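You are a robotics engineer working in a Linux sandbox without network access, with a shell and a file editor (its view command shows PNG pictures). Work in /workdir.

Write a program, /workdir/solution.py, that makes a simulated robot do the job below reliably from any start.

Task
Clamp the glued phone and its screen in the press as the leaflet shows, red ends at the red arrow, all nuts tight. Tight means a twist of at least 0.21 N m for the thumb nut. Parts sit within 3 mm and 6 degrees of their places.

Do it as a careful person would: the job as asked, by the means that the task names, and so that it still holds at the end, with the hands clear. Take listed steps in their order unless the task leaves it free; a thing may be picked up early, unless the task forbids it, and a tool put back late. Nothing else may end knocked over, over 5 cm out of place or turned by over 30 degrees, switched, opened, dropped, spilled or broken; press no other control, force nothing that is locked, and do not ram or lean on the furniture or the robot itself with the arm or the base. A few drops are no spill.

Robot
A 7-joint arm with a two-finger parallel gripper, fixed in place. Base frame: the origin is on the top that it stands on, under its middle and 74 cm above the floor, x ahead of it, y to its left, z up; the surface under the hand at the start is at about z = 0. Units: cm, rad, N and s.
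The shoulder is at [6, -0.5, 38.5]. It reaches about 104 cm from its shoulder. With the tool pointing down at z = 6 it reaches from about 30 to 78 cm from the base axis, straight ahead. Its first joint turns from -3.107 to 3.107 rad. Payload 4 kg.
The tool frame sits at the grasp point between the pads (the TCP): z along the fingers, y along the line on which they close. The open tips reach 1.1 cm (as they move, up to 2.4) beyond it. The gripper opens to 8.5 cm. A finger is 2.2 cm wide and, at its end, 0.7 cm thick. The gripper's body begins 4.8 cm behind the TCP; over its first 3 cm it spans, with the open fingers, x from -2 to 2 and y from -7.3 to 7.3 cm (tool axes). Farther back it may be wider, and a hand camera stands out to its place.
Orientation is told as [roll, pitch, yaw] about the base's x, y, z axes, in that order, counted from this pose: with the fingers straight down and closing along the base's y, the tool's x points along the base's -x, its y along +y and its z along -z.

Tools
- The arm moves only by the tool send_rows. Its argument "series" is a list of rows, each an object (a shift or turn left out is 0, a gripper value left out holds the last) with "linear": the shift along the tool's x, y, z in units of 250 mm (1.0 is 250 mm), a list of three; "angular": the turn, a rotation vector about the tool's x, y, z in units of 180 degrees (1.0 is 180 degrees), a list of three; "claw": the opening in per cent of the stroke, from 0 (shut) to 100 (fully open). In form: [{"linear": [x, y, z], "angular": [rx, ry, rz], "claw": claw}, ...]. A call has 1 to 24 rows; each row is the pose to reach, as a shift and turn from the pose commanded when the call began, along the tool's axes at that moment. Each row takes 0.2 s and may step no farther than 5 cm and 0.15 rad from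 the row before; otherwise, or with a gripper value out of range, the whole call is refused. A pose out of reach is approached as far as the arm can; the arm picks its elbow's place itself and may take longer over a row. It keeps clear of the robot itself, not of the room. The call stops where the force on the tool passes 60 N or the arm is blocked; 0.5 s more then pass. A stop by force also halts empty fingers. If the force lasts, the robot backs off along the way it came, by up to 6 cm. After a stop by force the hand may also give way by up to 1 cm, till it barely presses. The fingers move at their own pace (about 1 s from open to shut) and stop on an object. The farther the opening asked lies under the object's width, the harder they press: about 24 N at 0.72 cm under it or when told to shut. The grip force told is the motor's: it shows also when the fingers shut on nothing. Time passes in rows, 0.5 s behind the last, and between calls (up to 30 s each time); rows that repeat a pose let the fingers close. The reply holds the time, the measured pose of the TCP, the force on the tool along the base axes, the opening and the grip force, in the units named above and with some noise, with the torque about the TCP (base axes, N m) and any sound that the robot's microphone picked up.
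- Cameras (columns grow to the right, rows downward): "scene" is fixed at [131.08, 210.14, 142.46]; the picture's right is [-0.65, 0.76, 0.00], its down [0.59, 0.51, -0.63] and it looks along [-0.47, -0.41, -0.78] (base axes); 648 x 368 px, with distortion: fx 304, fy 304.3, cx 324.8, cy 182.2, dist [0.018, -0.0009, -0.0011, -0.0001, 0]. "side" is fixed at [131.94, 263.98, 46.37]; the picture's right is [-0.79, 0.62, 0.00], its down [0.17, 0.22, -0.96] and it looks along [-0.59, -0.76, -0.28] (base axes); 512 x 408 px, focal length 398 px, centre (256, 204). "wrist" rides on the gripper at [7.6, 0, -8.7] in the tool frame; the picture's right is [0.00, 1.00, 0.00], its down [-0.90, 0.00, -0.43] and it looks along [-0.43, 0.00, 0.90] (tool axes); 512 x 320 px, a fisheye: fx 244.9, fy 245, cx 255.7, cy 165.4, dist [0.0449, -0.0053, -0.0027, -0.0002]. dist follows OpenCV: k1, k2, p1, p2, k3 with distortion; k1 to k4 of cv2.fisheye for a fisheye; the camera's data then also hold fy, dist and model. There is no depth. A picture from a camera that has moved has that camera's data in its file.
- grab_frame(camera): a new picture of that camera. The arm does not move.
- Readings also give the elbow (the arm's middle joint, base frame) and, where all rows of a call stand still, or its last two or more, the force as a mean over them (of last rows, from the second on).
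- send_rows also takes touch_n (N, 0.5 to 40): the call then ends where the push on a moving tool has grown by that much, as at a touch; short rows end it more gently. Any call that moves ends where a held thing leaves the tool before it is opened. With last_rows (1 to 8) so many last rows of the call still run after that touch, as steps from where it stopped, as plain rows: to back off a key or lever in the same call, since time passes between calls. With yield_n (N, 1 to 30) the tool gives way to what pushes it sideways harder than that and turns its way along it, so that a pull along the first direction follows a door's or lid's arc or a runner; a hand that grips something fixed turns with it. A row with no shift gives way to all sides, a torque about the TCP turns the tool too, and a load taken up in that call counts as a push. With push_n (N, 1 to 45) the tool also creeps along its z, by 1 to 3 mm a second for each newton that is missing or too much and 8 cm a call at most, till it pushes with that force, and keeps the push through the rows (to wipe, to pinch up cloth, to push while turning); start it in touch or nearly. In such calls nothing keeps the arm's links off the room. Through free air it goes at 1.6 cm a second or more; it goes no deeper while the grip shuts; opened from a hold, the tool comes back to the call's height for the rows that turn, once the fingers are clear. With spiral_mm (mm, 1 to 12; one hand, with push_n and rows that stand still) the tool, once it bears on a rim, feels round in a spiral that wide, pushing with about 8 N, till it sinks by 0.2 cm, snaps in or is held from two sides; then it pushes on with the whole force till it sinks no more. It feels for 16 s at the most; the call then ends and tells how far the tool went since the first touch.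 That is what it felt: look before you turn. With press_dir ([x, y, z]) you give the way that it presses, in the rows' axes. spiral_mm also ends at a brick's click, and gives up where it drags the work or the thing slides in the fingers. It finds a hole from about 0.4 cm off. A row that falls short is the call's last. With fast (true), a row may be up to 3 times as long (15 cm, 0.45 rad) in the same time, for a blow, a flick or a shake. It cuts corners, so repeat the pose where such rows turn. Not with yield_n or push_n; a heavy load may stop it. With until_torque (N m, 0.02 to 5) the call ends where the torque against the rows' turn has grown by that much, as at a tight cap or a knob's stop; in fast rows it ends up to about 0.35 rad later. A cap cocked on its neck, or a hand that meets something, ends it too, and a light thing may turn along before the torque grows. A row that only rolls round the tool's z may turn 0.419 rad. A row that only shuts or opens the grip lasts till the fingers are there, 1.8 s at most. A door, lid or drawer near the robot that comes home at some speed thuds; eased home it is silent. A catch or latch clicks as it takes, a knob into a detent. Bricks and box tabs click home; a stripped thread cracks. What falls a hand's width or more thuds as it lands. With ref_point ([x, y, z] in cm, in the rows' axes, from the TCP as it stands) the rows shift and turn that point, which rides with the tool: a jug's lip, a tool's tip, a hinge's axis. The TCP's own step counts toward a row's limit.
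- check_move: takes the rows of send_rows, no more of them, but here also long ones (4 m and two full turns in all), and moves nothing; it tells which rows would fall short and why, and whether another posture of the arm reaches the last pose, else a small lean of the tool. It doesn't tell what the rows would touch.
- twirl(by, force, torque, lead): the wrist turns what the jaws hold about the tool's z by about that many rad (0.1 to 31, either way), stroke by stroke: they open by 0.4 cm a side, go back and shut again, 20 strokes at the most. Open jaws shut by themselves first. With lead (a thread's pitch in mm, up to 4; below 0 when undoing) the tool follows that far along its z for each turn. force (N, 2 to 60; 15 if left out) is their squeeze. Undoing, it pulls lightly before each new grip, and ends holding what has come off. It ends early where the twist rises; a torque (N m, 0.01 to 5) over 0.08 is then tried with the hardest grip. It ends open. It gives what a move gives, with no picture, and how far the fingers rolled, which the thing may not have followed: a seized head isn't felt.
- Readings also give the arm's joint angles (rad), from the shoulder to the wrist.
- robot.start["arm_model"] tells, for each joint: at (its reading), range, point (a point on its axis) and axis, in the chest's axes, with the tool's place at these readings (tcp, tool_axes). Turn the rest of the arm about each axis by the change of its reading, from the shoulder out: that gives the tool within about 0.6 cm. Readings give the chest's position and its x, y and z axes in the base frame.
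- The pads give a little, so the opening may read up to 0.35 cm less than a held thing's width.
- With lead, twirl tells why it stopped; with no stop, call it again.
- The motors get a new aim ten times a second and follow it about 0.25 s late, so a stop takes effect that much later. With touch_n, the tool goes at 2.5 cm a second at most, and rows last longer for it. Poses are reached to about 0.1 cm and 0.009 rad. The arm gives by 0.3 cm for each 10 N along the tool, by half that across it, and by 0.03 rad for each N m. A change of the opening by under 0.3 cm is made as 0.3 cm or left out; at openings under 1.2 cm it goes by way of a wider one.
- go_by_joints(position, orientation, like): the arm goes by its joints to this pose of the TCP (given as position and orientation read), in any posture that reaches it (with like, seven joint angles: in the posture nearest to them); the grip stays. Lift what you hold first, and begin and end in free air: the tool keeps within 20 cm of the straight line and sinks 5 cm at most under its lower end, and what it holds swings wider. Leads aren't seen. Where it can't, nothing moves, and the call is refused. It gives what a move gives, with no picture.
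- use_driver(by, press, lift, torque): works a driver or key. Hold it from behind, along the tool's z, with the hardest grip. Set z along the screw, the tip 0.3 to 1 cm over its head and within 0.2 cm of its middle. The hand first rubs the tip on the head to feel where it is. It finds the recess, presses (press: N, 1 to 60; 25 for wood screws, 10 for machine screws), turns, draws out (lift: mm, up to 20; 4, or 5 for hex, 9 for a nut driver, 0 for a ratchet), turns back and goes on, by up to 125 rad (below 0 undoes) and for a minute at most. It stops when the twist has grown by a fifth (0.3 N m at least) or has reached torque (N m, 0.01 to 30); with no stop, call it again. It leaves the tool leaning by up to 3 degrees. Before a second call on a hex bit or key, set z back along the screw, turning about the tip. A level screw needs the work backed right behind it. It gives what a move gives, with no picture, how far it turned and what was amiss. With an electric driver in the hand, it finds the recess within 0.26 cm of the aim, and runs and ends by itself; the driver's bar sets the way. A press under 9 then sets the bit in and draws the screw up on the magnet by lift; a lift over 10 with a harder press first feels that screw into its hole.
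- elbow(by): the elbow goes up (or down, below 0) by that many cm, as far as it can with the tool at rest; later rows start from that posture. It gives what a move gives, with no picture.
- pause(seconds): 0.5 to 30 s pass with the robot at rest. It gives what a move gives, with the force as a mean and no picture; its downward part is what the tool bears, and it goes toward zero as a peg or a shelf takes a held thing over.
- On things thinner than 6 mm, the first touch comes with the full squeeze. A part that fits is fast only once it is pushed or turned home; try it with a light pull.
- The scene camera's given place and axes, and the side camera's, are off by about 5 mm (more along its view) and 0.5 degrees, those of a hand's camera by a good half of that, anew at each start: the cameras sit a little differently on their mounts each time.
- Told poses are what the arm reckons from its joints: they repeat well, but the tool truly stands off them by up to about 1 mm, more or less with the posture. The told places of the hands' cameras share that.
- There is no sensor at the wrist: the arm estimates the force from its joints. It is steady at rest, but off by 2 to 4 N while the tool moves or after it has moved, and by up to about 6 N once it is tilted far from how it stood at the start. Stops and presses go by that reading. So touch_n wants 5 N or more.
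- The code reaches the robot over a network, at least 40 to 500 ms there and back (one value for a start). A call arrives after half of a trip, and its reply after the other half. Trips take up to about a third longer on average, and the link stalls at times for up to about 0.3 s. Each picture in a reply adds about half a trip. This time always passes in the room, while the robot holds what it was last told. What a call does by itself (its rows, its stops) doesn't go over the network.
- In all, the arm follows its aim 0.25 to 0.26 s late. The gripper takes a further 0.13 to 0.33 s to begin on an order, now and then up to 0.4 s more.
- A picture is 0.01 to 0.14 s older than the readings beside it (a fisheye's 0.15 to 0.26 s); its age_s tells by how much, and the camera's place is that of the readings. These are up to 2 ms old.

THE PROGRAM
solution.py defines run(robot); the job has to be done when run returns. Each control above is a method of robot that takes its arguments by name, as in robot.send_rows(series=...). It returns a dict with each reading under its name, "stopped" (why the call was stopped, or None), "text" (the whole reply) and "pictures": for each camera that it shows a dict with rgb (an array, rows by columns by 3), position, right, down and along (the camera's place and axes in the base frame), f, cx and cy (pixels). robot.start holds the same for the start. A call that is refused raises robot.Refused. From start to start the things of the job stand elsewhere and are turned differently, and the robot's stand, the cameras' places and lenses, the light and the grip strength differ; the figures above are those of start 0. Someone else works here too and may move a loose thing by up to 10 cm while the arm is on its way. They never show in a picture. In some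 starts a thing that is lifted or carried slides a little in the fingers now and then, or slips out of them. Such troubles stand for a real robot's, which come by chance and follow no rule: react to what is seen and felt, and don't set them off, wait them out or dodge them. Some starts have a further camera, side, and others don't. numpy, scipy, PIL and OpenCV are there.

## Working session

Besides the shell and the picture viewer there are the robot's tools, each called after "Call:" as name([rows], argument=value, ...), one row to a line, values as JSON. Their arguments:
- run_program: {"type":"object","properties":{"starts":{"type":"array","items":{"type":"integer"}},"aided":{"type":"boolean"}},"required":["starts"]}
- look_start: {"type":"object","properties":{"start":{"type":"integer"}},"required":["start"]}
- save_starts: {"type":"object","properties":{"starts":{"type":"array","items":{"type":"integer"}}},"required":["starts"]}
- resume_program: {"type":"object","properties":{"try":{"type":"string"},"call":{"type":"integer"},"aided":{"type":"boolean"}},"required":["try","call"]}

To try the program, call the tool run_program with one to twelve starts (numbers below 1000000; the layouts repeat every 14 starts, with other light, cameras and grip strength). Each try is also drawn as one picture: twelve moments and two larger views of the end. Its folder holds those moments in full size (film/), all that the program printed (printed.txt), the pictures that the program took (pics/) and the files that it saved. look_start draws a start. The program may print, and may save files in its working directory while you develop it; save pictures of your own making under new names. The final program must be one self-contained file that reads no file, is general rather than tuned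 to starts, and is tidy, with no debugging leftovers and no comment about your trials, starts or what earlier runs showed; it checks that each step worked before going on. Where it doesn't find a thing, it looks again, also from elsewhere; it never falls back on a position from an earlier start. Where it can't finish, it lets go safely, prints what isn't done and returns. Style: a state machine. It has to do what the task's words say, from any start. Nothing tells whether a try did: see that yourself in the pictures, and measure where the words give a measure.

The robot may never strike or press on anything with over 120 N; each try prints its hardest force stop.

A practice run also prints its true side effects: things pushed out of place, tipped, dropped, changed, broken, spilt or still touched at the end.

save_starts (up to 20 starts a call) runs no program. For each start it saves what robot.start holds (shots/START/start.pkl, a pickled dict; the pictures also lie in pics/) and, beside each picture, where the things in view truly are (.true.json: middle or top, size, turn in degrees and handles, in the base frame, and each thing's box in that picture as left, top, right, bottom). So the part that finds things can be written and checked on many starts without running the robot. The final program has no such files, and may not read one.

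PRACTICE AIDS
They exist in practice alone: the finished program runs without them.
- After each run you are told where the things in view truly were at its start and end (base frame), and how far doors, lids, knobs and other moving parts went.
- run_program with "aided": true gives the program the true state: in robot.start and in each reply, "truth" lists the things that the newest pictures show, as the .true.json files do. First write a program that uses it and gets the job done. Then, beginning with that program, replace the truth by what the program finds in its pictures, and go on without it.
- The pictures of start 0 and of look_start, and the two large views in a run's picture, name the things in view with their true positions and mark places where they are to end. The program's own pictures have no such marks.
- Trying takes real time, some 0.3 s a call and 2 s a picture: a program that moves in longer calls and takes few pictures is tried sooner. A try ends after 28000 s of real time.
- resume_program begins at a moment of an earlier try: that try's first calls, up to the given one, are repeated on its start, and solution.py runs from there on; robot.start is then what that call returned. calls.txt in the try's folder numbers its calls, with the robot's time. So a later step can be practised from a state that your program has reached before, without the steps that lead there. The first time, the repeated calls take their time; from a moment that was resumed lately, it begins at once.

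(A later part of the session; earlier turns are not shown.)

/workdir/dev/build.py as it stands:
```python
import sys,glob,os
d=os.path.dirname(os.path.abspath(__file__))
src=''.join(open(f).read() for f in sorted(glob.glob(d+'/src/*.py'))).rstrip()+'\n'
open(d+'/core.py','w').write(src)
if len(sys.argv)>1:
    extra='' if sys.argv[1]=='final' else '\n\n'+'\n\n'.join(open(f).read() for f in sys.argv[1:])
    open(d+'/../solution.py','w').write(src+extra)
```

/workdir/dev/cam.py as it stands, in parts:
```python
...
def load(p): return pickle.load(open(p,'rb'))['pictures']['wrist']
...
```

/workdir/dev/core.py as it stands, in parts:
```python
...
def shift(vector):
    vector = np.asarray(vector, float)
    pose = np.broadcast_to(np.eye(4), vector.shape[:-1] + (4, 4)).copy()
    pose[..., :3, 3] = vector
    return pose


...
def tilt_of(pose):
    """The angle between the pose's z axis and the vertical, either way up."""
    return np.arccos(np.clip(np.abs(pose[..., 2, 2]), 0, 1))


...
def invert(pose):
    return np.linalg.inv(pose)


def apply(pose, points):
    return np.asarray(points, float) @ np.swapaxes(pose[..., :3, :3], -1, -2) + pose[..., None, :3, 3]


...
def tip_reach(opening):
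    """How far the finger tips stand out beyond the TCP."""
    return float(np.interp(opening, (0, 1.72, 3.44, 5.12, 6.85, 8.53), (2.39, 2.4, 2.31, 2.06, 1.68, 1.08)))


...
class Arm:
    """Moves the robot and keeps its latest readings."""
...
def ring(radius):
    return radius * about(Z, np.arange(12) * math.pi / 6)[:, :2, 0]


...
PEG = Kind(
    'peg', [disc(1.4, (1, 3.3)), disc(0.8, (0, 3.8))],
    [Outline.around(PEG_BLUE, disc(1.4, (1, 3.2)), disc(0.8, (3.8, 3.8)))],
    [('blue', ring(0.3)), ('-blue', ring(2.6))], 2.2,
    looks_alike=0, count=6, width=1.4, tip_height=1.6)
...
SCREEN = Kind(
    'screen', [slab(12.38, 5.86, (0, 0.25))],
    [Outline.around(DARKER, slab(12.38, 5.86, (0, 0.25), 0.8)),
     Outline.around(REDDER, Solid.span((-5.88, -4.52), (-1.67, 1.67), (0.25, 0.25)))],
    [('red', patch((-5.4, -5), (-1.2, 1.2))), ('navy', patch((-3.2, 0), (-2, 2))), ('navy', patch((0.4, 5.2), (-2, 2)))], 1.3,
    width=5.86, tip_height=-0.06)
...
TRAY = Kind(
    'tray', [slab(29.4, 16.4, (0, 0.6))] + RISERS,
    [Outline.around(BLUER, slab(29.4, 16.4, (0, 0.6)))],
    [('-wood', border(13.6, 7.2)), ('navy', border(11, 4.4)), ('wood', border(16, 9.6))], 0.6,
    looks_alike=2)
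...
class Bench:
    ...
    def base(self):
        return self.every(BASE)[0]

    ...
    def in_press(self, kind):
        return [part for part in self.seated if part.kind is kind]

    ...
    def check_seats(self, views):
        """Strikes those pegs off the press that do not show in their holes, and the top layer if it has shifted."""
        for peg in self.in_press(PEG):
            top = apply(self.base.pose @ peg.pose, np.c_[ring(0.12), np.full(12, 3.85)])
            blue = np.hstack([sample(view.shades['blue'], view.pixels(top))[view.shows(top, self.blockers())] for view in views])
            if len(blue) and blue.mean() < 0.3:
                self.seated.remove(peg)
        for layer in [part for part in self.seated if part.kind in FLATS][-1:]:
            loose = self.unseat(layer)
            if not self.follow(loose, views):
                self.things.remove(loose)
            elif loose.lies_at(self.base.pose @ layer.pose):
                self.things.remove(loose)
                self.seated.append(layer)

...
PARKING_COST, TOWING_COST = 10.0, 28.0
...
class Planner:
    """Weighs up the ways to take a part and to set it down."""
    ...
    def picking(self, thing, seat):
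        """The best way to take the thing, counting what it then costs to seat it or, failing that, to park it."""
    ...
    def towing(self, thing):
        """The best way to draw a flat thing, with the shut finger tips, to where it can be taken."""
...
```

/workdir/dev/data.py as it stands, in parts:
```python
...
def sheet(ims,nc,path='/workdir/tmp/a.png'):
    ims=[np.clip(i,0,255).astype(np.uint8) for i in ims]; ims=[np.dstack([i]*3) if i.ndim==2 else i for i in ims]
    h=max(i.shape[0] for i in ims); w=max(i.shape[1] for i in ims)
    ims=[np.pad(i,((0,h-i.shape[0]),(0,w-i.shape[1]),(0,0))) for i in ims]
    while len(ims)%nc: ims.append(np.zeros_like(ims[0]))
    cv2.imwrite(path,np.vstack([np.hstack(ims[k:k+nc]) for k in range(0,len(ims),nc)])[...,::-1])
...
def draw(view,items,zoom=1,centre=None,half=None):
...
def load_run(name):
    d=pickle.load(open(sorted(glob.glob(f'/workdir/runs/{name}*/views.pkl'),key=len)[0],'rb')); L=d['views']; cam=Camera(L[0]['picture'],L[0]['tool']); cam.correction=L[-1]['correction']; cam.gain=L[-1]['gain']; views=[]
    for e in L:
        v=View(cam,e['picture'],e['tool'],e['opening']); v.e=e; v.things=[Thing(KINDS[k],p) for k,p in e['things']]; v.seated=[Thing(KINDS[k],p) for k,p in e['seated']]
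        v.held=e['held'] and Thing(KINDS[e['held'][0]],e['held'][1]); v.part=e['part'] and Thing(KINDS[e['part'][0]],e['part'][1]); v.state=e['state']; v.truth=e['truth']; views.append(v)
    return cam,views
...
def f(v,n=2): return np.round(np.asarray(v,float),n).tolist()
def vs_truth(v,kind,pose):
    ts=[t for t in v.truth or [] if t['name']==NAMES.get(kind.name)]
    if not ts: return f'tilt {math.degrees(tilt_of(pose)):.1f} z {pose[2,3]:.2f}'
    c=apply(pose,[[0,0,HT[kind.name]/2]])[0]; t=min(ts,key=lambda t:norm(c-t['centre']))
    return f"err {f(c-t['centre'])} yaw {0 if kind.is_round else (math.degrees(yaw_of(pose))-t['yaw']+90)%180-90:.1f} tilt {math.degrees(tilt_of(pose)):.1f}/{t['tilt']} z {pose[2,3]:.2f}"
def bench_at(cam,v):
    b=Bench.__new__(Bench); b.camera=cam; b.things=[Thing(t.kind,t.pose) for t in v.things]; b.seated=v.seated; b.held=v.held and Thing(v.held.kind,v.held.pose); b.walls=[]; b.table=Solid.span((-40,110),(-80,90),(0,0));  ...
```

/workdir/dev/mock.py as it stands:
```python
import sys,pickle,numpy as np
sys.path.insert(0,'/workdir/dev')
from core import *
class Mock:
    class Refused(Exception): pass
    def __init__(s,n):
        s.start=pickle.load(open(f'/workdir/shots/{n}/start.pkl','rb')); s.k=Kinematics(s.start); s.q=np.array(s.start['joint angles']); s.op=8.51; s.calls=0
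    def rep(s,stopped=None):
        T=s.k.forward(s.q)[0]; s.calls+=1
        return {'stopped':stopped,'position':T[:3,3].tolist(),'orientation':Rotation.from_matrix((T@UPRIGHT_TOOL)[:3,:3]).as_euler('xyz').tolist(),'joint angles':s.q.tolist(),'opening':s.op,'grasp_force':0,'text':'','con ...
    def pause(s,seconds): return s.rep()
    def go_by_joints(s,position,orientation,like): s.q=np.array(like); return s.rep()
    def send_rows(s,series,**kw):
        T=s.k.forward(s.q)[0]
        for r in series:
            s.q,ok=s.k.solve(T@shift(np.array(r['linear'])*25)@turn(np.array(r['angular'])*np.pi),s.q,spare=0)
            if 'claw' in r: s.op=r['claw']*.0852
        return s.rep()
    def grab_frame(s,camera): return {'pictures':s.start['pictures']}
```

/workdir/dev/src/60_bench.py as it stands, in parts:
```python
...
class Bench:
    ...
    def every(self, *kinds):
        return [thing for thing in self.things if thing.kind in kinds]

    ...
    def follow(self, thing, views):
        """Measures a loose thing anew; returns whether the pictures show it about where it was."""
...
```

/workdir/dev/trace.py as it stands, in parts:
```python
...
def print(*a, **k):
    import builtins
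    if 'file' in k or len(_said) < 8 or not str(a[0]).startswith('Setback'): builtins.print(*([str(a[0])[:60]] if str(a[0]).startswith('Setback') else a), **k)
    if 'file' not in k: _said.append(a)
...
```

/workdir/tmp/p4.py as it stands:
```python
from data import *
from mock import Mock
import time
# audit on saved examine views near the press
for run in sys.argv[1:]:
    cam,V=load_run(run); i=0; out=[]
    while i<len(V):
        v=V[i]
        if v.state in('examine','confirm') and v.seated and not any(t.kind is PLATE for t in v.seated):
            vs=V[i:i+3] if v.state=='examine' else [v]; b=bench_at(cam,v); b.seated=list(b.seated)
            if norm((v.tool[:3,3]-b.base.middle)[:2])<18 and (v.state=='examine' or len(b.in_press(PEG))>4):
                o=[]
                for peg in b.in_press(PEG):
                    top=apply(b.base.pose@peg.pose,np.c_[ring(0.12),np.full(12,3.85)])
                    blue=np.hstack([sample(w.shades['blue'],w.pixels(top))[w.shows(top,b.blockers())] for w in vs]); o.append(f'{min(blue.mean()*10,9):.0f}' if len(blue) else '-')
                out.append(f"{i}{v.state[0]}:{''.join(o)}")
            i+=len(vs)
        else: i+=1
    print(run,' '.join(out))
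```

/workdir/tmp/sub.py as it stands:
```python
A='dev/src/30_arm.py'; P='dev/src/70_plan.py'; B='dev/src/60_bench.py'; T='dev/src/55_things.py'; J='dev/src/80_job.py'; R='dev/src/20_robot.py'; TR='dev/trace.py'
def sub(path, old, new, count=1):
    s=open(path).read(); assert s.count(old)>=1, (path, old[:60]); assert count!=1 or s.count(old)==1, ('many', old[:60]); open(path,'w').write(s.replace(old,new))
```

```bash
cd /workdir && sed -n 291,540p dev/src/80_job.py; cat dev/trace.py
```

```text
        self.planner.failed = []
        return self.choose

    def take(self):
        """Closes in on the part, measuring it twice on the way, grips it and lifts it."""
        arm, bench, part, move = self.arm, self.bench, self.part, self.move
        grasp = invert(part.pose) @ move.tool
        arm.grip(move.opening)
        self.approach()
        views = []
        for share in (0.4, 0.15):
            views.append(bench.look())
            if not self.sight(views):
                self.back_out()
                return self.choose
            self.advance(shift(share * move.way) @ part.pose @ grasp)
        target = part.pose @ grasp
        arm.glide(target, 0.3, touch_n=8)
        if not arm.is_at(target, 0.35):
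            raise Trouble('the fingers met something')
        arm.grip(part.kind.width - 1.0)
        if abs(arm.opening - part.kind.width + 0.1) > 0.35:
            raise Trouble(f'the fingers missed the {part.kind.name}')
        bench.things.remove(part)
        bench.held = Thing(part.kind, invert(grasp))
        self.back_out()
        return self.carry

    def carry(self):
        """Brings the part over its seat, if this grip allows that."""
        held = self.bench.held
        if not self.sees_hold(self.bench.look()) or self.seat_of(held) is None:
            return self.park
        self.move = self.planner.seating(held, self.step.seat)
        if self.move.cost > PARKING_COST:
            return self.park
        self.approach()
        return self.seat

    def park(self):
        """Sets the part down on the table, to be taken anew from there."""
        arm, bench, held = self.arm, self.bench, self.bench.held
        self.move = self.planner.parking(held, self.seat_of(held))
        if not self.move:
            self.effort += 15
            raise Trouble(f'there is no place to set the {held.kind.name} down')
        goal = self.move.tool @ held.pose
        self.approach()
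        self.sees_hold(bench.look())
        self.advance(shift(Z) @ goal @ invert(held.pose))
        arm.glide(shift(-0.1 * Z) @ goal @ invert(held.pose), 0.15, touch_n=6)
        bench.things.append(Thing(held.kind, arm.pose @ held.pose).on_table())
        self.let_go()
        return self.choose

    # ---- putting it in the press

    def seat(self):
        """Lowers the part to its seat, measuring it and the base twice on the way."""
        arm, bench, step, held = self.arm, self.bench, self.step, self.bench.held
        goal, planned = invert(bench.base.pose) @ self.move.tool @ held.pose, held.middle

        def tool_at(height):
            return shift(Z * height) @ bench.base.pose @ goal @ invert(held.pose)

        def is_down():
            return arm.pose[2, 3] - tool_at(0)[2, 3] < (0.5 if step.kind in FLATS else 0.3)

        entry = step.entry - step.seat[2, 3]
        for clearance in (1.0, 0.5):
            view = bench.look()
            if not self.sees_hold(view) or norm(held.middle - planned) > 0.4:
                self.back_out()
                return self.carry
            if not bench.follow_press([view]):
                raise Trouble('the base is not where it was')
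            self.advance(tool_at(entry + clearance))
        arm.glide(tool_at(0.05 if step.kind in FLATS else -0.2), 0.15, touch_n=6 if step.kind.is_round else 10)
        if step.kind.is_round:
            arm.press(6)
            if not is_down():
                arm.feel_for_hole()
        self.sees_hold(bench.look())
        if not is_down():
            raise Trouble(f'the {step.kind.name} does not go down to its seat')
        if step.kind is NUT:
            bench.held = None
            self.enter_in_press(step)
            return self.screw
        self.let_go()
        return self.confirm

    def confirm(self):
        """Checks that the part has stayed in its seat. Before a pad or the plate hides more, the whole press is to be checked."""
        bench, view = self.bench, self.bench.look()
        bench.follow_press([view])
        part = Thing(self.step.kind, bench.base.pose @ self.step.seat)
        bench.things.append(part)
        if not (bench.follow(part, [view]) and self.is_seated(part, self.step)):
            raise Trouble(f'the {part.kind.name} does not show in its seat')
        self.unchecked = self.steps[1].kind in (PAD, PLATE)
        return self.choose

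    # ---- the nuts

    def slide_press(self):
        """Slides the press a little, by the plate's knob, because the hand has no room to turn a nut where it stands."""
        arm, bench, move = self.arm, self.bench, self.move
        grasp = invert(bench.base.pose) @ move.tool
        arm.grip(move.opening)
        self.approach()
        if not bench.follow_press([bench.look()]):
            raise Trouble('the base is not where it was')
        self.advance(bench.base.pose @ grasp)
        arm.grip(PLATE.width - 1.0)
        start = arm.pose
        try:
            arm.haul(move.pull)
            arm.grip(move.opening)
        finally:
            went = (arm.pose - start)[:3, 3] * (1, 1, 0)
            bench.base.pose, self.exit = shift(went) @ bench.base.pose, self.exit + went
        self.back_out()
        self.doubts.append(bench.base.middle)
        return self.choose

    def sees_nut(self, nut, view):
        """Measures how far down its post the nut is; returns whether the picture shows it there."""
        base, place = self.bench.base, nut.pose[:3, 3] * (1, 1, 0)
        fits = [fit(NUT.outlines[:1], base.pose @ shift(place + height * Z), [view], (0.05, 0.05, 0.4, 0, 0, 0), reach=0.5)
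                for height in (nut.pose[2, 3], NUT_ON, NUT_DOWN)]
        pose, support = max(fits, key=lambda pair: pair[1])
        if support > 0.5:
            nut.pose = shift(place + (invert(base.pose) @ pose)[2, 3] * Z)
        return support > 0.5

    def check_nut(self, turning):
        """Looks at the nut that is being turned. A fresh one that stays out of sight has to be found and put on again."""
        bench, view = self.bench, self.bench.look()
        bench.follow_press([view])
        turning.misses = 0 if self.sees_nut(turning.nut, view) else turning.misses + 1
        if turning.misses > 2 and turning.torque == SNUG:
            bench.seated.remove(self.turnings.pop(0).nut)
        if turning.misses:
            raise Trouble('the nut does not show on its post')

    def round_nut(self, nut):
        """The tool's pose with the fingers round the nut: leaning as planned, and rolled as it is now."""
        upright = self.move.tool @ about(Z, yaw_of(invert(self.move.tool) @ self.arm.pose))
        tips = apply(upright, [tip_reach(NUT.width) * Z])[0]
        return shift((self.bench.base.pose @ nut.pose)[:3, 3] + NUT.tip_height * Z - tips) @ upright

    def reach_nut(self):
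        """Brings the open fingers round the nut that is to be turned."""
        turning = self.turnings[0]
        self.move = self.planner.turning(Thing(NUT, self.bench.base.pose @ turning.nut.pose))
        if not self.move:
            self.effort += 15
            raise Trouble('a nut is out of reach')
        self.arm.grip(self.move.opening)
        self.approach()
        self.check_nut(turning)
        self.advance(self.round_nut(turning.nut))
        return self.unscrew if turning.stalls > 2 else self.screw

    def screw(self):
        """Runs the nut down to its bush, or gives it one more turn at the most: the plate would tilt under a single nut.

        A nut that is down and gives no more either takes the torque or lets the hardest grip slip, which is as much.
        """
        turning = self.turnings[0]
        nut, height = turning.nut, turning.nut.pose[2, 3]
        turns = np.clip(10 * (height - NUT_DOWN) / THREAD_PITCH, 1, 2)
        firm, rolled = self.arm.twirl(2 * math.pi * turns, turning.torque, THREAD_PITCH)
        self.check_nut(turning)
        gives = rolled > math.pi and nut.pose[2, 3] < height - 0.07
        if gives or turning.torque == SNUG:
            self.holding = 0
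        if nut.pose[2, 3] < NUT_DOWN + (0.15 if gives and not firm else 0.35):
            self.holding += not gives and turning.torque == TIGHT
            self.turnings.pop(0)
            self.back_out()
            return self.step_done()
        turning.stalls = 0 if gives else turning.stalls + 1
        if self.arm.joints[5] < 0.45:  # turning straightens the wrist, and a straight wrist makes the arm swing about
            self.back_out()
            return self.reach_nut
        self.arm.glide(self.round_nut(nut), 0.3)
        return self.unscrew if turning.stalls > 2 else self.screw

    def unscrew(self):
        """Turns a nut that does not go on back by a turn and presses it on anew, so that it may find its thread."""
        arm, turning = self.arm, self.turnings[0]
        turning.stalls = 0
        self.effort += 5
        arm.twirl(-2 * math.pi, TIGHT, -THREAD_PITCH)
        arm.grip(NUT.width - 1.0)
        arm.press(6)
        arm.grip(self.move.opening)
        self.check_nut(turning)
        arm.glide(self.round_nut(turning.nut), 0.3)
        return self.screw

    def tighten(self):
        """Has the nuts tightened crosswise. That goes on, round after round, until none of them gives any more."""
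        self.rounds += 1
        if self.rounds > MOST_ROUNDS:
            return self.give_up
        self.turnings = [Turning(nut, TIGHT) for nut in self.bench.in_press(NUT)]
        return self.choose

    # ---- the end

    def finish(self):
        """Draws the hand well back and checks, from as many sides as it takes, that all the nuts are down."""
        bench, self.move = self.bench, Move()
        unseen = bench.in_press(NUT)
        for bearing in self.arm.random.uniform(0, math.pi) + np.array([0, 2, 1, 3]) * math.pi / 2:
            view = bench.look_at(bench.base.middle, 30, bearing)
            if bench.follow_press([view]):
                unseen = [nut for nut in unseen if not (self.sees_nut(nut, view) and nut.pose[2, 3] < NUT_DOWN + 0.4)]
            if not unseen:
                print('Done: the press is assembled and all four nuts are tight.')
                return None
        self.effort += 20
        raise Trouble('not all the nuts show down on their posts')

    def give_up(self):
        """Lets go safely, draws the hand back and says what is left to do."""
        arm, bench = self.arm, self.bench
        with contextlib.suppress(Trouble, arm.robot.Refused):
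            self.recover()
            if bench.held:
                self.park()
        with contextlib.suppress(Trouble, arm.robot.Refused):
            if bench.held:
                self.exit = arm.pose[:3, 3]
                arm.glide(shift(-arm.pose[2, 3] * Z) @ arm.pose, 0.3, touch_n=6)
                self.let_go()
        left = [f'putting in a {step.kind.name}' for step in self.steps]
        left += ['tightening the nuts'] * (not self.is_tight)
        print('Not done:', ', '.join(left + ['the final check']) + '.')


def run(robot):
    Job(robot).run()
import pickle, time, traceback
_log = open('log.txt', 'w'); _views = []; _job = [None]; _state = ['']; _t0 = time.time()
def _P(*a): print(*a, file=_log, flush=True)
_said = []
def print(*a, **k):
    import builtins
    if 'file' in k or len(_said) < 8 or not str(a[0]).startswith('Setback'): builtins.print(*([str(a[0])[:60]] if str(a[0]).startswith('Setback') else a), **k)
    if 'file' not in k: _said.append(a)
def _f(v, n=2): return np.round(np.asarray(v, float), n).tolist()
_NAMES = {'base': 'press base', 'peg': 'stop peg', 'pad': 'silicone pad', 'phone': 'glued phone', 'screen': 'new screen', 'plate': 'clear press plate', 'bush': 'spring bush', 'nut': 'thumb nut'}
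_truth = [None]; _H = dict(base=8.2, peg=3.8, pad=1, phone=.7, screen=.3, plate=3.8, bush=1.4, nut=1.5)
def _vs_truth(kind, pose):
    ts = [t for t in _truth[0] or [] if t['name'] == _NAMES.get(kind.name)]
    if not ts: return ''
    c = apply(pose, [[0, 0, _H[kind.name] / 2]])[0]; t = min(ts, key=lambda t: norm(c - t['centre']))
    return f"err {_f(c - t['centre'])} yaw {0 if kind.is_round else (math.degrees(yaw_of(pose)) - t['yaw'] + 90) % 180 - 90:.1f} tilt {math.degrees(tilt_of(pose)):.1f}/{t['tilt']}"
class _Robot:
    def __init__(s, r): s._r = r; s.start = r.start; s.Refused = r.Refused; s.n = 0
    def __getattr__(s, name):
        def call(**k):
            s.n += 1
            try: r = getattr(s._r, name)(**k)
            except s._r.Refused as e: _P(f'  #{s.n}', name, 'REFUSED', e, _f(_job[0].arm.joints), '->', _f(k.get('like', [])), _f(k.get('position', []), 1)); raise
            if name == 'grab_frame': _truth[0] = r.get('truth'); s.picture = r['pictures'][k['camera']]
            elif name != 'pause':
                opts = {a: b for a, b in k.items() if a not in ('series', 'position', 'orientation', 'like', 'press_dir')}
                if 'series' in k and 'claw' in k['series'][0]: opts['claw'] = round(k['series'][0]['claw'])
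                if name != 'go_by_joints' or r.get('stopped') or _VERBOSE:
                    _P(f'  #{s.n}', name, opts or '', 't', round(r.get('time_s', 0)), _f(r.get('position', [])), 'F', _f(r.get('contact_force', []), 0), 'g', r.get('grasp_force'), 'op', r.get('opening'), r.get('stopped') or '', *([r.get('fingers rolled'), r.get('strokes'), _f(r['ft_torque']), _f(r['orientation'], 3), _f(r['joint angles'], 2)] if name == 'twirl' else []))
                for key in r:
                    if key not in _keys and not key.startswith('stopped'): _keys.add(key); _P('   KEY', key, str(r[key])[:80])
                    if ('sound' in key or 'hear' in key or 'micro' in key) and r[key]: _P('   SOUND', r[key])
                if 'short' in r.get('text', ''): _P('   TEXT', r['text'][:400].replace('\n', ' | '))
            return r
        return call
_VERBOSE = False; _keys = {'truth', 'text', 'pictures'}
_fit = fit
def fit(outlines, pose, views, slack, *a, **k):
    p, s = _fit(outlines, pose, views, slack, *a, **k)
    if _state[0] not in ('survey', 'calibrate', 'search', 'examine') or 'camera_slack' in k and s > 0.5:
        kind = next(x for x in FIXTURES + PARTS if x.outlines[0].tint is outlines[0].tint and x.outlines[0].points.shape == outlines[0].points.shape and np.allclose(x.outlines[0].points[:, ::2], outlines[0].points[:, ::2]))
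        _P(f'  fit {kind.name} v{len(_views) - 1}x{len(views)} s={s:.2f} d={_f(p[:3, 3] - pose[:3, 3])} r={_f(np.degrees(rotation_of(p @ invert(pose))), 1)} z={p[2, 3]:.2f}', _vs_truth(kind, p), *([_f(views[0].camera.correction[:3, 3]), _f(np.degrees(rotation_of(views[0].camera.correction)))] if 'camera_slack' in k else []))
    return p, s
_look = Bench.look
def _look2(self):
    v = _look(self); j = _job[0]
    _views.append(dict(picture=self.arm.robot.picture, tool=v.tool, opening=v.opening, joints=self.arm.joints, truth=_truth[0], state=_state[0], call=self.arm.robot.n, correction=self.camera.correction, gain=self.camera.gain,
                       things=[(t.kind.name, t.pose) for t in self.things], seated=[(t.kind.name, t.pose) for t in self.seated], held=self.held and (self.held.kind.name, self.held.pose), part=j.part and (j.part.kind.name, j.part.pose)))
    return v
Bench.look = _look2
def _wrap(name):
    f = getattr(Job, name)
    def g(self, *a):
        _state[0] = name; _P(f'{name.upper()} #{self.arm.robot.n} {self.steps[0].kind.name if self.steps else ""} left {len(self.steps)} ({time.time() - _t0:.0f}s)', *a)
        before = list(self.bench.things); r = f(self, *a)
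        if name in ('choose', 'carry', 'park', 'reach_nut') and self.move and getattr(r, '__name__', '') not in ('choose', 'examine', 'tighten', 'reach_nut', 'search'): _P(f'  move cost {self.move.cost:.1f} at {_f(self.move.tool[:3, 3], 1)} lean {math.degrees(tilt_of(self.move.tool)):.0f} q {_f(self.move.joints, 1)}', '' if self.move.pull is None else f'pull {_f(self.move.pull, 1)}')
        if name in ('examine', 'search'): _P('  things', [(t.kind.name, _f(t.middle, 1), round(math.degrees(tilt_of(t.pose))), _vs_truth(t.kind, t.pose)) for t in self.bench.things if t not in before])
        if name in ('calibrate', 'examine', 'search'): _P('  missing', {k.name: self.bench.missing(k) for k in FIXTURES + PARTS if self.bench.missing(k)}, 'walls', len(self.bench.walls), 'seated', len(self.bench.seated), 'unchecked' * bool(self.unchecked))
        return r
    setattr(Job, name, g)
for _n in 'survey calibrate choose take carry park seat screw confirm after_setback search drag slide_press tighten reach_nut recover finish give_up unscrew examine reopen'.split():
    if hasattr(Job, _n): _wrap(_n)
def run(robot):
    r = _Robot(robot); j = _job[0] = Job(r)
    if '_prepare' in globals(): _prepare(j)
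    try: j.run()
    except Exception: _P(traceback.format_exc()); print(traceback.format_exc()[-600:])
    finally: pickle.dump(dict(views=_views), open('views.pkl', 'wb'))
```

```bash
cd /workdir && ls runs | tail -12 && cat dev/data.py && ./py tmp/p4.py 022_start42 022_start45 022_start46 022_start48 022_start51 022_start55
```

```text
021_start23
021_start25
022_start42
022_start45
022_start46
022_start47
022_start48
022_start49
022_start50
022_start51
022_start52
022_start55
import sys,os,pickle,glob,numpy as np,cv2
sys.path.insert(0,'/workdir/dev')
from core import *
def load_survey(path):
    log=pickle.load(open(path,'rb')); cam=Camera(log[0]['picture'],log[0]['tool'])
    views=[View(cam,e['picture'],e['tool'],e['opening']) for e in log]; cam.balance(views[:4])
    truth=[]
    for e in log:
        tr=e.get('truth') or []
        for t in tr:
            if not any(o['name']==t['name'] and np.hypot(*(np.array(o['centre'][:2])-t['centre'][:2]))<1.0 for o in truth): truth.append(t)
    return cam,views,truth
def sheet(ims,nc,path='/workdir/tmp/a.png'):
    ims=[np.clip(i,0,255).astype(np.uint8) for i in ims]; ims=[np.dstack([i]*3) if i.ndim==2 else i for i in ims]
    h=max(i.shape[0] for i in ims); w=max(i.shape[1] for i in ims)
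    ims=[np.pad(i,((0,h-i.shape[0]),(0,w-i.shape[1]),(0,0))) for i in ims]
    while len(ims)%nc: ims.append(np.zeros_like(ims[0]))
    cv2.imwrite(path,np.vstack([np.hstack(ims[k:k+nc]) for k in range(0,len(ims),nc)])[...,::-1])
def load_close(folder,names,opening=8.5):
    views=[];cam=None;truth=[]
    for n in names:
        d=pickle.load(open(f'/workdir/runs/{folder}/{n}.pkl','rb')); p=d['pictures']['wrist']; op=opening
        if os.path.exists(f'/workdir/runs/{folder}/{n}_r.pkl'): op=pickle.load(open(f'/workdir/runs/{folder}/{n}_r.pkl','rb'))['opening']
        if cam is None:
            st=pickle.load(open(f'/workdir/shots/{folder.split("start")[1]}/start.pkl','rb')); T=shift(st['position'])@turn(Rotation.from_euler('xyz',st['orientation']).as_rotvec())@UPRIGHT_TOOL
            cam=Camera(st['pictures']['wrist'],T)
        v=View(cam,p,told_place(p)@invert(cam.mount),op); v.truth=d.get('truth'); views.append(v)
    cam.balance(views)
    return cam,views
def draw(view,items,zoom=1,centre=None,half=None):
    im=np.clip(view.colours*160,0,255).astype(np.uint8); o=np.zeros(2)
    if centre is not None:
        p=view.pixels(np.array(centre,float)); h=int(245/norm(centre-view.eye[:3,3])*half); o=np.round(p)-h
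        im=cv2.warpAffine(im,np.float32([[1,0,-o[0]],[0,1,-o[1]]]),(2*h,2*h)); zoom=zoom/(2*h)
    im=cv2.resize(im,None,fx=zoom,fy=zoom,interpolation=cv2.INTER_CUBIC)
    for outlines,pose in items:
        for ol in outlines:
            for q in view.pixels(ol.moved(pose).trace(view.eye[:3,3])[0]): cv2.circle(im,tuple(((q-o+.5)*zoom*4-2).astype(int).tolist()),3,(255,0,255),-1,cv2.LINE_AA,2)
    return im
def true_pose(t):
    return level(*t['centre'][:2],t['centre'][2]-t['size'][2]/2,math.radians(t['yaw']))
def rectify(view,pose,hx,hy,z,res):
    ax,ay=np.arange(-hx,hx,res)+res/2,np.arange(-hy,hy,res)+res/2
    return np.ascontiguousarray(sample(view.colours,view.pixels(apply(pose,grid(ax,ay,[z])))).reshape(len(ax),-1,3).transpose(1,0,2)[::-1]*160)
KINDS={k.name:k for k in FIXTURES+PARTS}
def load_run(name):
    d=pickle.load(open(sorted(glob.glob(f'/workdir/runs/{name}*/views.pkl'),key=len)[0],'rb')); L=d['views']; cam=Camera(L[0]['picture'],L[0]['tool']); cam.correction=L[-1]['correction']; cam.gain=L[-1]['gain']; views=[]
    for e in L:
        v=View(cam,e['picture'],e['tool'],e['opening']); v.e=e; v.things=[Thing(KINDS[k],p) for k,p in e['things']]; v.seated=[Thing(KINDS[k],p) for k,p in e['seated']]
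        v.held=e['held'] and Thing(KINDS[e['held'][0]],e['held'][1]); v.part=e['part'] and Thing(KINDS[e['part'][0]],e['part'][1]); v.state=e['state']; v.truth=e['truth']; views.append(v)
    return cam,views
def show(v,size=384,half=None):
    if v.held: t=Thing(v.held.kind,v.tool@v.held.pose)
    elif v.state=='take' or not v.seated and v.part: t=v.part
    else: t=[t for t in v.things if t.kind is BASE][0]
    items=[(t.kind.outlines,t.pose)]+[(BASE.outlines,b.pose) for b in v.things if b.kind is BASE and b is not t]
    return draw(v,items,size,t.middle,half or norm(t.kind.body[0].extent)+2)
NAMES = {'base': 'press base', 'peg': 'stop peg', 'pad': 'silicone pad', 'phone': 'glued phone', 'screen': 'new screen', 'plate': 'clear press plate', 'bush': 'spring bush', 'nut': 'thumb nut'}
HT = dict(base=8.2, peg=3.8, pad=1, phone=.7, screen=.25, plate=3.8, bush=1.4, nut=1.5)
def f(v,n=2): return np.round(np.asarray(v,float),n).tolist()
def vs_truth(v,kind,pose):
    ts=[t for t in v.truth or [] if t['name']==NAMES.get(kind.name)]
    if not ts: return f'tilt {math.degrees(tilt_of(pose)):.1f} z {pose[2,3]:.2f}'
    c=apply(pose,[[0,0,HT[kind.name]/2]])[0]; t=min(ts,key=lambda t:norm(c-t['centre']))
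    return f"err {f(c-t['centre'])} yaw {0 if kind.is_round else (math.degrees(yaw_of(pose))-t['yaw']+90)%180-90:.1f} tilt {math.degrees(tilt_of(pose)):.1f}/{t['tilt']} z {pose[2,3]:.2f}"
def bench_at(cam,v):
    b=Bench.__new__(Bench); b.camera=cam; b.things=[Thing(t.kind,t.pose) for t in v.things]; b.seated=v.seated; b.held=v.held and Thing(v.held.kind,v.held.pose); b.walls=[]; b.table=Solid.span((-40,110),(-80,90),(0,0)); return b
022_start42 69c:99909 76c:399099 80e:397009 89c:299009 96c:195009 106c:999009 113c:000000
022_start45 54c:-999- 61c:999999 78c:999999 85c:999999 92c:999999 99c:000000
022_start46 61c:9999- 68c:999999 79c:999999 90c:939799 97c:989999 104c:000000
022_start48 54c:9999- 61c:999999 68c:-99999 79e:999099 88c:999099 100c:999099 107c:000000
022_start51 58c:-9999 65c:999999 68e:286969 77c:999999 84c:999999 100e:909709 109c:999909 110e:989919 119c:000000
022_start55 53c:-7--- 60c:499999 67c:499999 74c:999999 81c:396999 94c:000000
```

```bash
cd /workdir && cat tmp/t14.py; cat tmp/p3.py; cat dev/mock.py; nproc
```

```text
from data import *
from mock import Mock
import time,sys
K=KINDS
for n in eval(sys.argv[1]):
    arm=Arm(Mock(n)); b=Bench(arm); b.table,b.walls,th=pickle.load(open(f'/workdir/tmp/bench{n}.pkl','rb')); b.things=[Thing(K[k],p) for k,p in th]; pl=Planner(arm,b); t0=time.time(); out=[]
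    for t in b.things:
        if t.kind in FLATS: t.pose=t.resting(b.every(TRAY))
    for st in leaflet_steps():
        kind,seat=st.kind,st.seat
        if not b.every(kind): continue
        t=min(b.every(kind),key=lambda t:abs(np.hypot(t.pose[0,3]-6,t.pose[1,3])-48))
        if len(sys.argv)<3 or kind in FLATS:
          for rep in range(3):
            m=pl.picking(t,seat); r=np.hypot(t.pose[0,3]-6,t.pose[1,3])
            if m.tool is None:
                t1=time.time(); m=pl.towing(t) if kind in FLATS else m
                if m.tool is None: out.append(f'{kind.name} r{r:.0f} NOPICK'); break
                spot_=apply(invert(t.pose),[m.tool[:3,3]+2.39*m.tool[:3,2]])[0]; spot_[1]=np.clip(spot_[1],-2.9,2.9)
                out.append(f'{kind.name} at {f(t.middle,1)} yaw {np.degrees(yaw_of(t.pose)):.0f} tilt {np.degrees(tilt_of(t.pose)):.0f} {["hook","tow"][m.presses]} {f(spot_,1)} by {f(m.pull,1)} l{np.degrees(tilt_of(m.tool)):.0f} ({time.time()-t1:.0f}s)')
                t.pose=t.towed(spot_,m.pull)[-1]; t.pose=t.resting(b.every(TRAY))
            else:
                held=Thing(kind,invert(m.tool)@t.pose); s=pl.seating(held,seat,t); o=''
                if s.cost>10: o=' park' if np.isfinite(pl.parking(held,seat).cost) else ' NOPARK'
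                if o or m.cost>3 or rep or kind is NUT and tilt_of(m.tool)>.01: out.append(f'{kind.name} r{r:.0f} l{np.degrees(tilt_of(m.tool)):.0f} c{m.cost:.0f}{o}')
                break
        b.things.remove(t); b.seated.append(Thing(kind,seat@shift(Z*(-1.1 if kind is NUT else 0))))
    print('L',n,'; '.join(out),f'{time.time()-t0:.0f}s',flush=True)
from data import *
from mock import Mock
for run,i,n in (('022_start50',77,8),('022_start50',82,8),('022_start47',83,5),('022_start49',69,7)):
    cam,V=load_run(run); v=V[i]; b=bench_at(cam,v); t=b.every(SCREEN)[0]; tray=b.every(TRAY)[0]; b.follow(t,V[i-1:i+1])
    tt=[x for w in V[i-3:i+3] for x in w.truth if x['name']=='stacking board'][0]
    print(run,i,'tray est',f(tray.middle),round(np.degrees(yaw_of(tray.pose)),1),'true',tt['centre'],tt['yaw'],vs_truth(v,SCREEN,t.pose),'rest',vs_truth(v,SCREEN,t.resting([tray])))
    L=invert(tray.pose)@t.pose; print('  corners in tray',f(apply(L,[(x,y,0) for x in (-6.2,6.2) for y in (-2.93,2.93)])))
import sys,pickle,numpy as np
sys.path.insert(0,'/workdir/dev')
from core import *
class Mock:
    class Refused(Exception): pass
    def __init__(s,n):
        s.start=pickle.load(open(f'/workdir/shots/{n}/start.pkl','rb')); s.k=Kinematics(s.start); s.q=np.array(s.start['joint angles']); s.op=8.51; s.calls=0
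    def rep(s,stopped=None):
        T=s.k.forward(s.q)[0]; s.calls+=1
        return {'stopped':stopped,'position':T[:3,3].tolist(),'orientation':Rotation.from_matrix((T@UPRIGHT_TOOL)[:3,:3]).as_euler('xyz').tolist(),'joint angles':s.q.tolist(),'opening':s.op,'grasp_force':0,'text':'','contact_force':[0,0,0]}
    def pause(s,seconds): return s.rep()
    def go_by_joints(s,position,orientation,like): s.q=np.array(like); return s.rep()
    def send_rows(s,series,**kw):
        T=s.k.forward(s.q)[0]
        for r in series:
            s.q,ok=s.k.solve(T@shift(np.array(r['linear'])*25)@turn(np.array(r['angular'])*np.pi),s.q,spare=0)
            if 'claw' in r: s.op=r['claw']*.0852
        return s.rep()
    def grab_frame(s,camera): return {'pictures':s.start['pictures']}
2
```

```bash
cd /workdir && cat > tmp/p5.py <<'EOF'
from data import *
ims=[]
for run,i in (('022_start42',76),('022_start42',96),('022_start55',60),('022_start51',68),('022_start48',79)):
    cam,V=load_run(run); v=V[i]; b=bench_at(cam,v)
    for peg in b.in_press(PEG):
        top=apply(b.base.pose@peg.pose,[[0,0,3.5]])[0]
        im=draw(v,[],160,top,1.8)
        ims.append(im)
sheet(ims,6)
EOF
./py tmp/p5.py
```

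```text
(no output)
```

View /workdir/tmp/a.png

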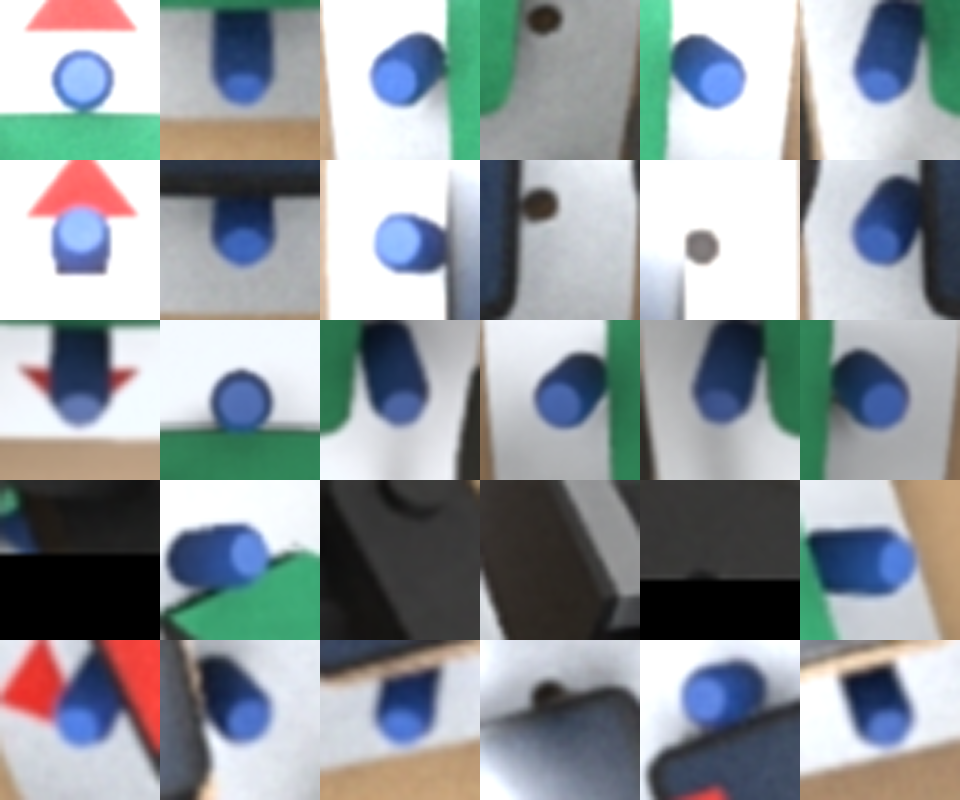

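```bash
cd /workdir && sed -i 's/ring(0.12),np.full(12,3.85)/ring(0.55),np.full(12,3.4)/' tmp/p4.py && ./py tmp/p4.py 022_start42 022_start45 022_start46 022_start47 022_start48 022_start49 022_start50 022_start51 022_start52 022_start55 021_start23 021_start25
```

```text
022_start42 69c:88508 76c:687067 80e:575006 89c:389009 96c:586008 106c:728007 113c:000000
022_start45 54c:-667- 61c:786777 78c:688887 85c:989778 92c:196876 99c:000000
022_start46 61c:9869- 68c:866675 79c:877675 90c:958698 97c:505597 104c:000000
022_start47 62c:98699 69c:969796 76c:989998
022_start48 54c:9779- 61c:977897 68c:989678 79e:665056 88c:979098 100c:908087 107c:000000
022_start49 53c:99989 60c:998889 67c:989996 79c:988997 86c:298896 98c:000000
022_start50 53c:-7787 60c:797988 75c:799989
022_start51 58c:-7876 65c:989989 68e:667767 77c:999989 84c:998798 100e:817505 109c:397608 110e:665506 119c:000000
022_start52 53c:-7788 60c:677777 67c:797999 74c:777977 81c:546867 88c:000000
022_start55 53c:-1--- 60c:676868 67c:676769 74c:988978 81c:095558 94c:000000
021_start23 
021_start25 
```

```bash
cd /workdir && cat > tmp/e4.py <<'EOF'
exec(open('tmp/sub.py').read())
sub(B,"""            top = apply(self.base.pose @ peg.pose, np.c_[ring(0.12), np.full(12, 3.85)])
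""","""            top = apply(self.base.pose @ peg.pose, np.c_[np.r_[ring(0.12), ring(0.5)], np.repeat((3.85, 3.5), 12)])
""")
sub(B,"blue.mean() < 0.3","blue.mean() < 0.1")
EOF
python3 tmp/e4.py && python3 dev/build.py dev/trace.py && sed -i 's/np.c_\[ring(0.55),np.full(12,3.4)\]/np.c_[np.r_[ring(0.12), ring(0.5)], np.repeat((3.85, 3.5), 12)]/; s/min(blue.mean()\*10,9):.0f/min(int(blue.mean()*10),9):.0f/' tmp/p4.py && ./py tmp/p4.py 022_start42 022_start45 022_start46 022_start48 022_start49 022_start51 022_start52 022_start55
```

```text
022_start42 69c:99809 76c:489088 80e:386008 89c:399009 96c:395009 106c:879009 113c:000000
022_start45 54c:-888- 61c:898888 78c:899998 85c:999899 92c:698988 99c:000000
022_start46 61c:9989- 68c:998887 79c:998887 90c:939799 97c:748899 104c:000000
022_start48 54c:9889- 61c:988999 68c:999889 79e:887078 88c:989099 100c:969099 107c:000000
022_start49 53c:99999 60c:999999 67c:999996 79c:999996 86c:799999 98c:000000
022_start51 58c:-8988 65c:999999 68e:376768 77c:999999 84c:999899 100e:908607 109c:798809 110e:877708 119c:000000
022_start52 53c:-8898 60c:988899 67c:998999 74c:999999 81c:779999 88c:000000
022_start55 53c:-3--- 60c:498989 67c:498889 74c:989989 81c:195879 94c:000000
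```

```bash
cd /workdir && (timeout 570 ./py tmp/t14.py "[0,1,2,3,4,5,6]" > tmp/o1.txt 2>&1 & timeout 570 ./py tmp/t14.py "[7,8,9,10,11,12,13]" > tmp/o2.txt 2>&1; wait; cat tmp/o1.txt tmp/o2.txt)
```

```text
L 0  30s
L 1 pad at [77.2, 49.1, 1.4] yaw 144 tilt 8 hook [3.9, -2.9, 0.9] by [-2.9, -4.9, 0.0] l36 (28s); pad r84 l22 c2 70s
L 2 screen at [90.8, 41.8, 0.9] yaw 53 tilt 7 tow [-3.8, -0.2, 1.0] by [-3.9, -2.2, 0.0] l36 (45s); screen r90 l36 c4; bush r11 l36 c3 95s
L 3  50s
L 4 phone r24 l24 c13 park; screen at [-4.9, 23.5, 1.3] yaw -0 tilt 0 tow [4.4, -0.5, 0.7] by [-4.5, 0.0, 0.0] l24 (138s); screen r28 l24 c13 park; nut r50 l2 c1; nut r43 l8 c3 175s
L 5 peg r10 l36 c4; nut r47 l4 c1 34s
L 6 phone r20 l36 c7; screen r24 l36 c15 park; nut r52 l6 c2 41s
L 7 peg r79 l36 c4; nut r62 l2 c1 33s
L 8 phone at [5.9, 24.9, 1.6] yaw -7 tilt 0 tow [-2.4, -1.0, 0.9] by [4.5, 0.0, 0.0] l12 (81s); phone r26 l12 c13 park; screen r38 l16 c14 park 140s
L 9 screen r88 l36 c3; pad at [81.8, 40.1, 1.4] yaw 102 tilt 8 hook [-4.6, -2.9, 0.9] by [-5.7, 0.0, 0.0] l36 (25s); pad r84 l36 c2 63s
L 10 phone r16 l24 c11 park 34s
L 11 screen r89 l36 c3; pad at [95.5, 27.6, 1.2] yaw 143 tilt 6 hook [-0.3, -2.9, 1.2] by [-8.0, -4.6, 0.0] l60 (25s); pad r85 l30 c3 50s
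L 12 peg r91 l36 c4 35s
L 13 peg r94 l48 c6; screen r32 l12 c4; plate r92 l48 c5 27s
```

```bash
cd /workdir && sed -i 's/blue.mean() < 0.1:/blue.mean() < 0.06:/' dev/src/60_bench.py && python3 dev/build.py dev/trace.py && cat > tmp/p6.py <<'EOF'
from data import *
from mock import Mock
import time
def setup(run,i,n):
    cam,V=load_run(run); v=V[i]; b=bench_at(cam,v); arm=Arm(Mock(n)); b.arm=arm
    b.table,b.walls,_=pickle.load(open(f'/workdir/tmp/bench{n}.pkl','rb'))
    return cam,V,b,arm,Planner(arm,b)
def say(m,t):
    if not m: return 'none'
    L=invert(t.pose)@m.tool
    return f'cost {m.cost:.1f} local {f(L[:3,3]+tip_reach(t.kind.width)*L[:3,2])} lean {np.degrees(tilt_of(m.tool)):.0f} op {m.opening} pull {None if m.pull is None else f(m.pull)} {m.presses}'
if __name__=='__main__':
  for run,i,n in (('022_start50',77,8),('022_start50',82,8),('022_start47',83,5),('022_start49',69,7)):
    cam,V,b,arm,pl=setup(run,i,n); t=b.every(SCREEN)[0]; tray=b.every(TRAY)[0]; b.follow(t,V[i-1:i+1]); t0=time.time()
    L=invert(tray.pose)@t.pose; print(run,i,vs_truth(V[i],SCREEN,t.pose),'corners in tray',f(apply(L,[(x,y,0) for x in (-6.2,6.2) for y in (-2.93,2.93)]),1))
    m=pl.picking(t,shift(3.1*Z)); print('   pick',say(m,t),f'{time.time()-t0:.0f}s')
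    if m.cost>TOWING_COST: print('   tow',say(pl.towing(t),t),f'{time.time()-t0:.0f}s')
EOF
./py tmp/p6.py
```

```text
022_start50 77 err [-0.02, 0.0, -0.04] yaw 0.7 tilt 10.3/13 z 1.14 corners in tray [[17.4, 1.3, 0.6], [17.5, -4.5, 1.6], [5.0, 1.0, 0.7], [5.1, -4.7, 1.7]]
   pick cost 13.9 local [-4.22, 0.0, 0.02] lean 16 op 7.76 pull None False 2s
022_start50 82 err [-0.03, -0.05, 0.05] yaw -0.0 tilt 8.7/10 z 1.02 corners in tray [[17.6, 2.0, 0.6], [17.6, -3.8, 1.5], [5.2, 2.0, 0.6], [5.2, -3.8, 1.5]]
   pick cost 13.4 local [-4.78, -0.0, 0.02] lean 15 op 7.76 pull None False 2s
022_start47 83 err [-0.01, 0.03, -0.07] yaw -0.2 tilt 9.0/10 z 1.01 corners in tray [[13.8, 3.9, 1.5], [13.9, -1.8, 0.6], [1.4, 3.9, 1.5], [1.5, -1.9, 0.6]]
   pick cost 69.1 local [-0.0, -0.0, -0.06] lean 9 op 7.76 pull None False 1s
   tow cost 0.0 local [4.4, -0.08, 0.74] lean 0 op 0 pull [-4.0, -6.93, 0.0] True 31s
022_start49 69 err [-0.04, -0.06, 0.01] yaw 0.5 tilt 7.5/8 z 0.89 corners in tray [[22.9, -7.7, -0.0], [19.8, -12.7, 0.4], [12.5, -1.1, 1.3], [9.4, -6.1, 1.7]]
   pick cost 1.1 local [0.0, 0.0, -0.21] lean 7 op 7.76 pull None False 1s
```

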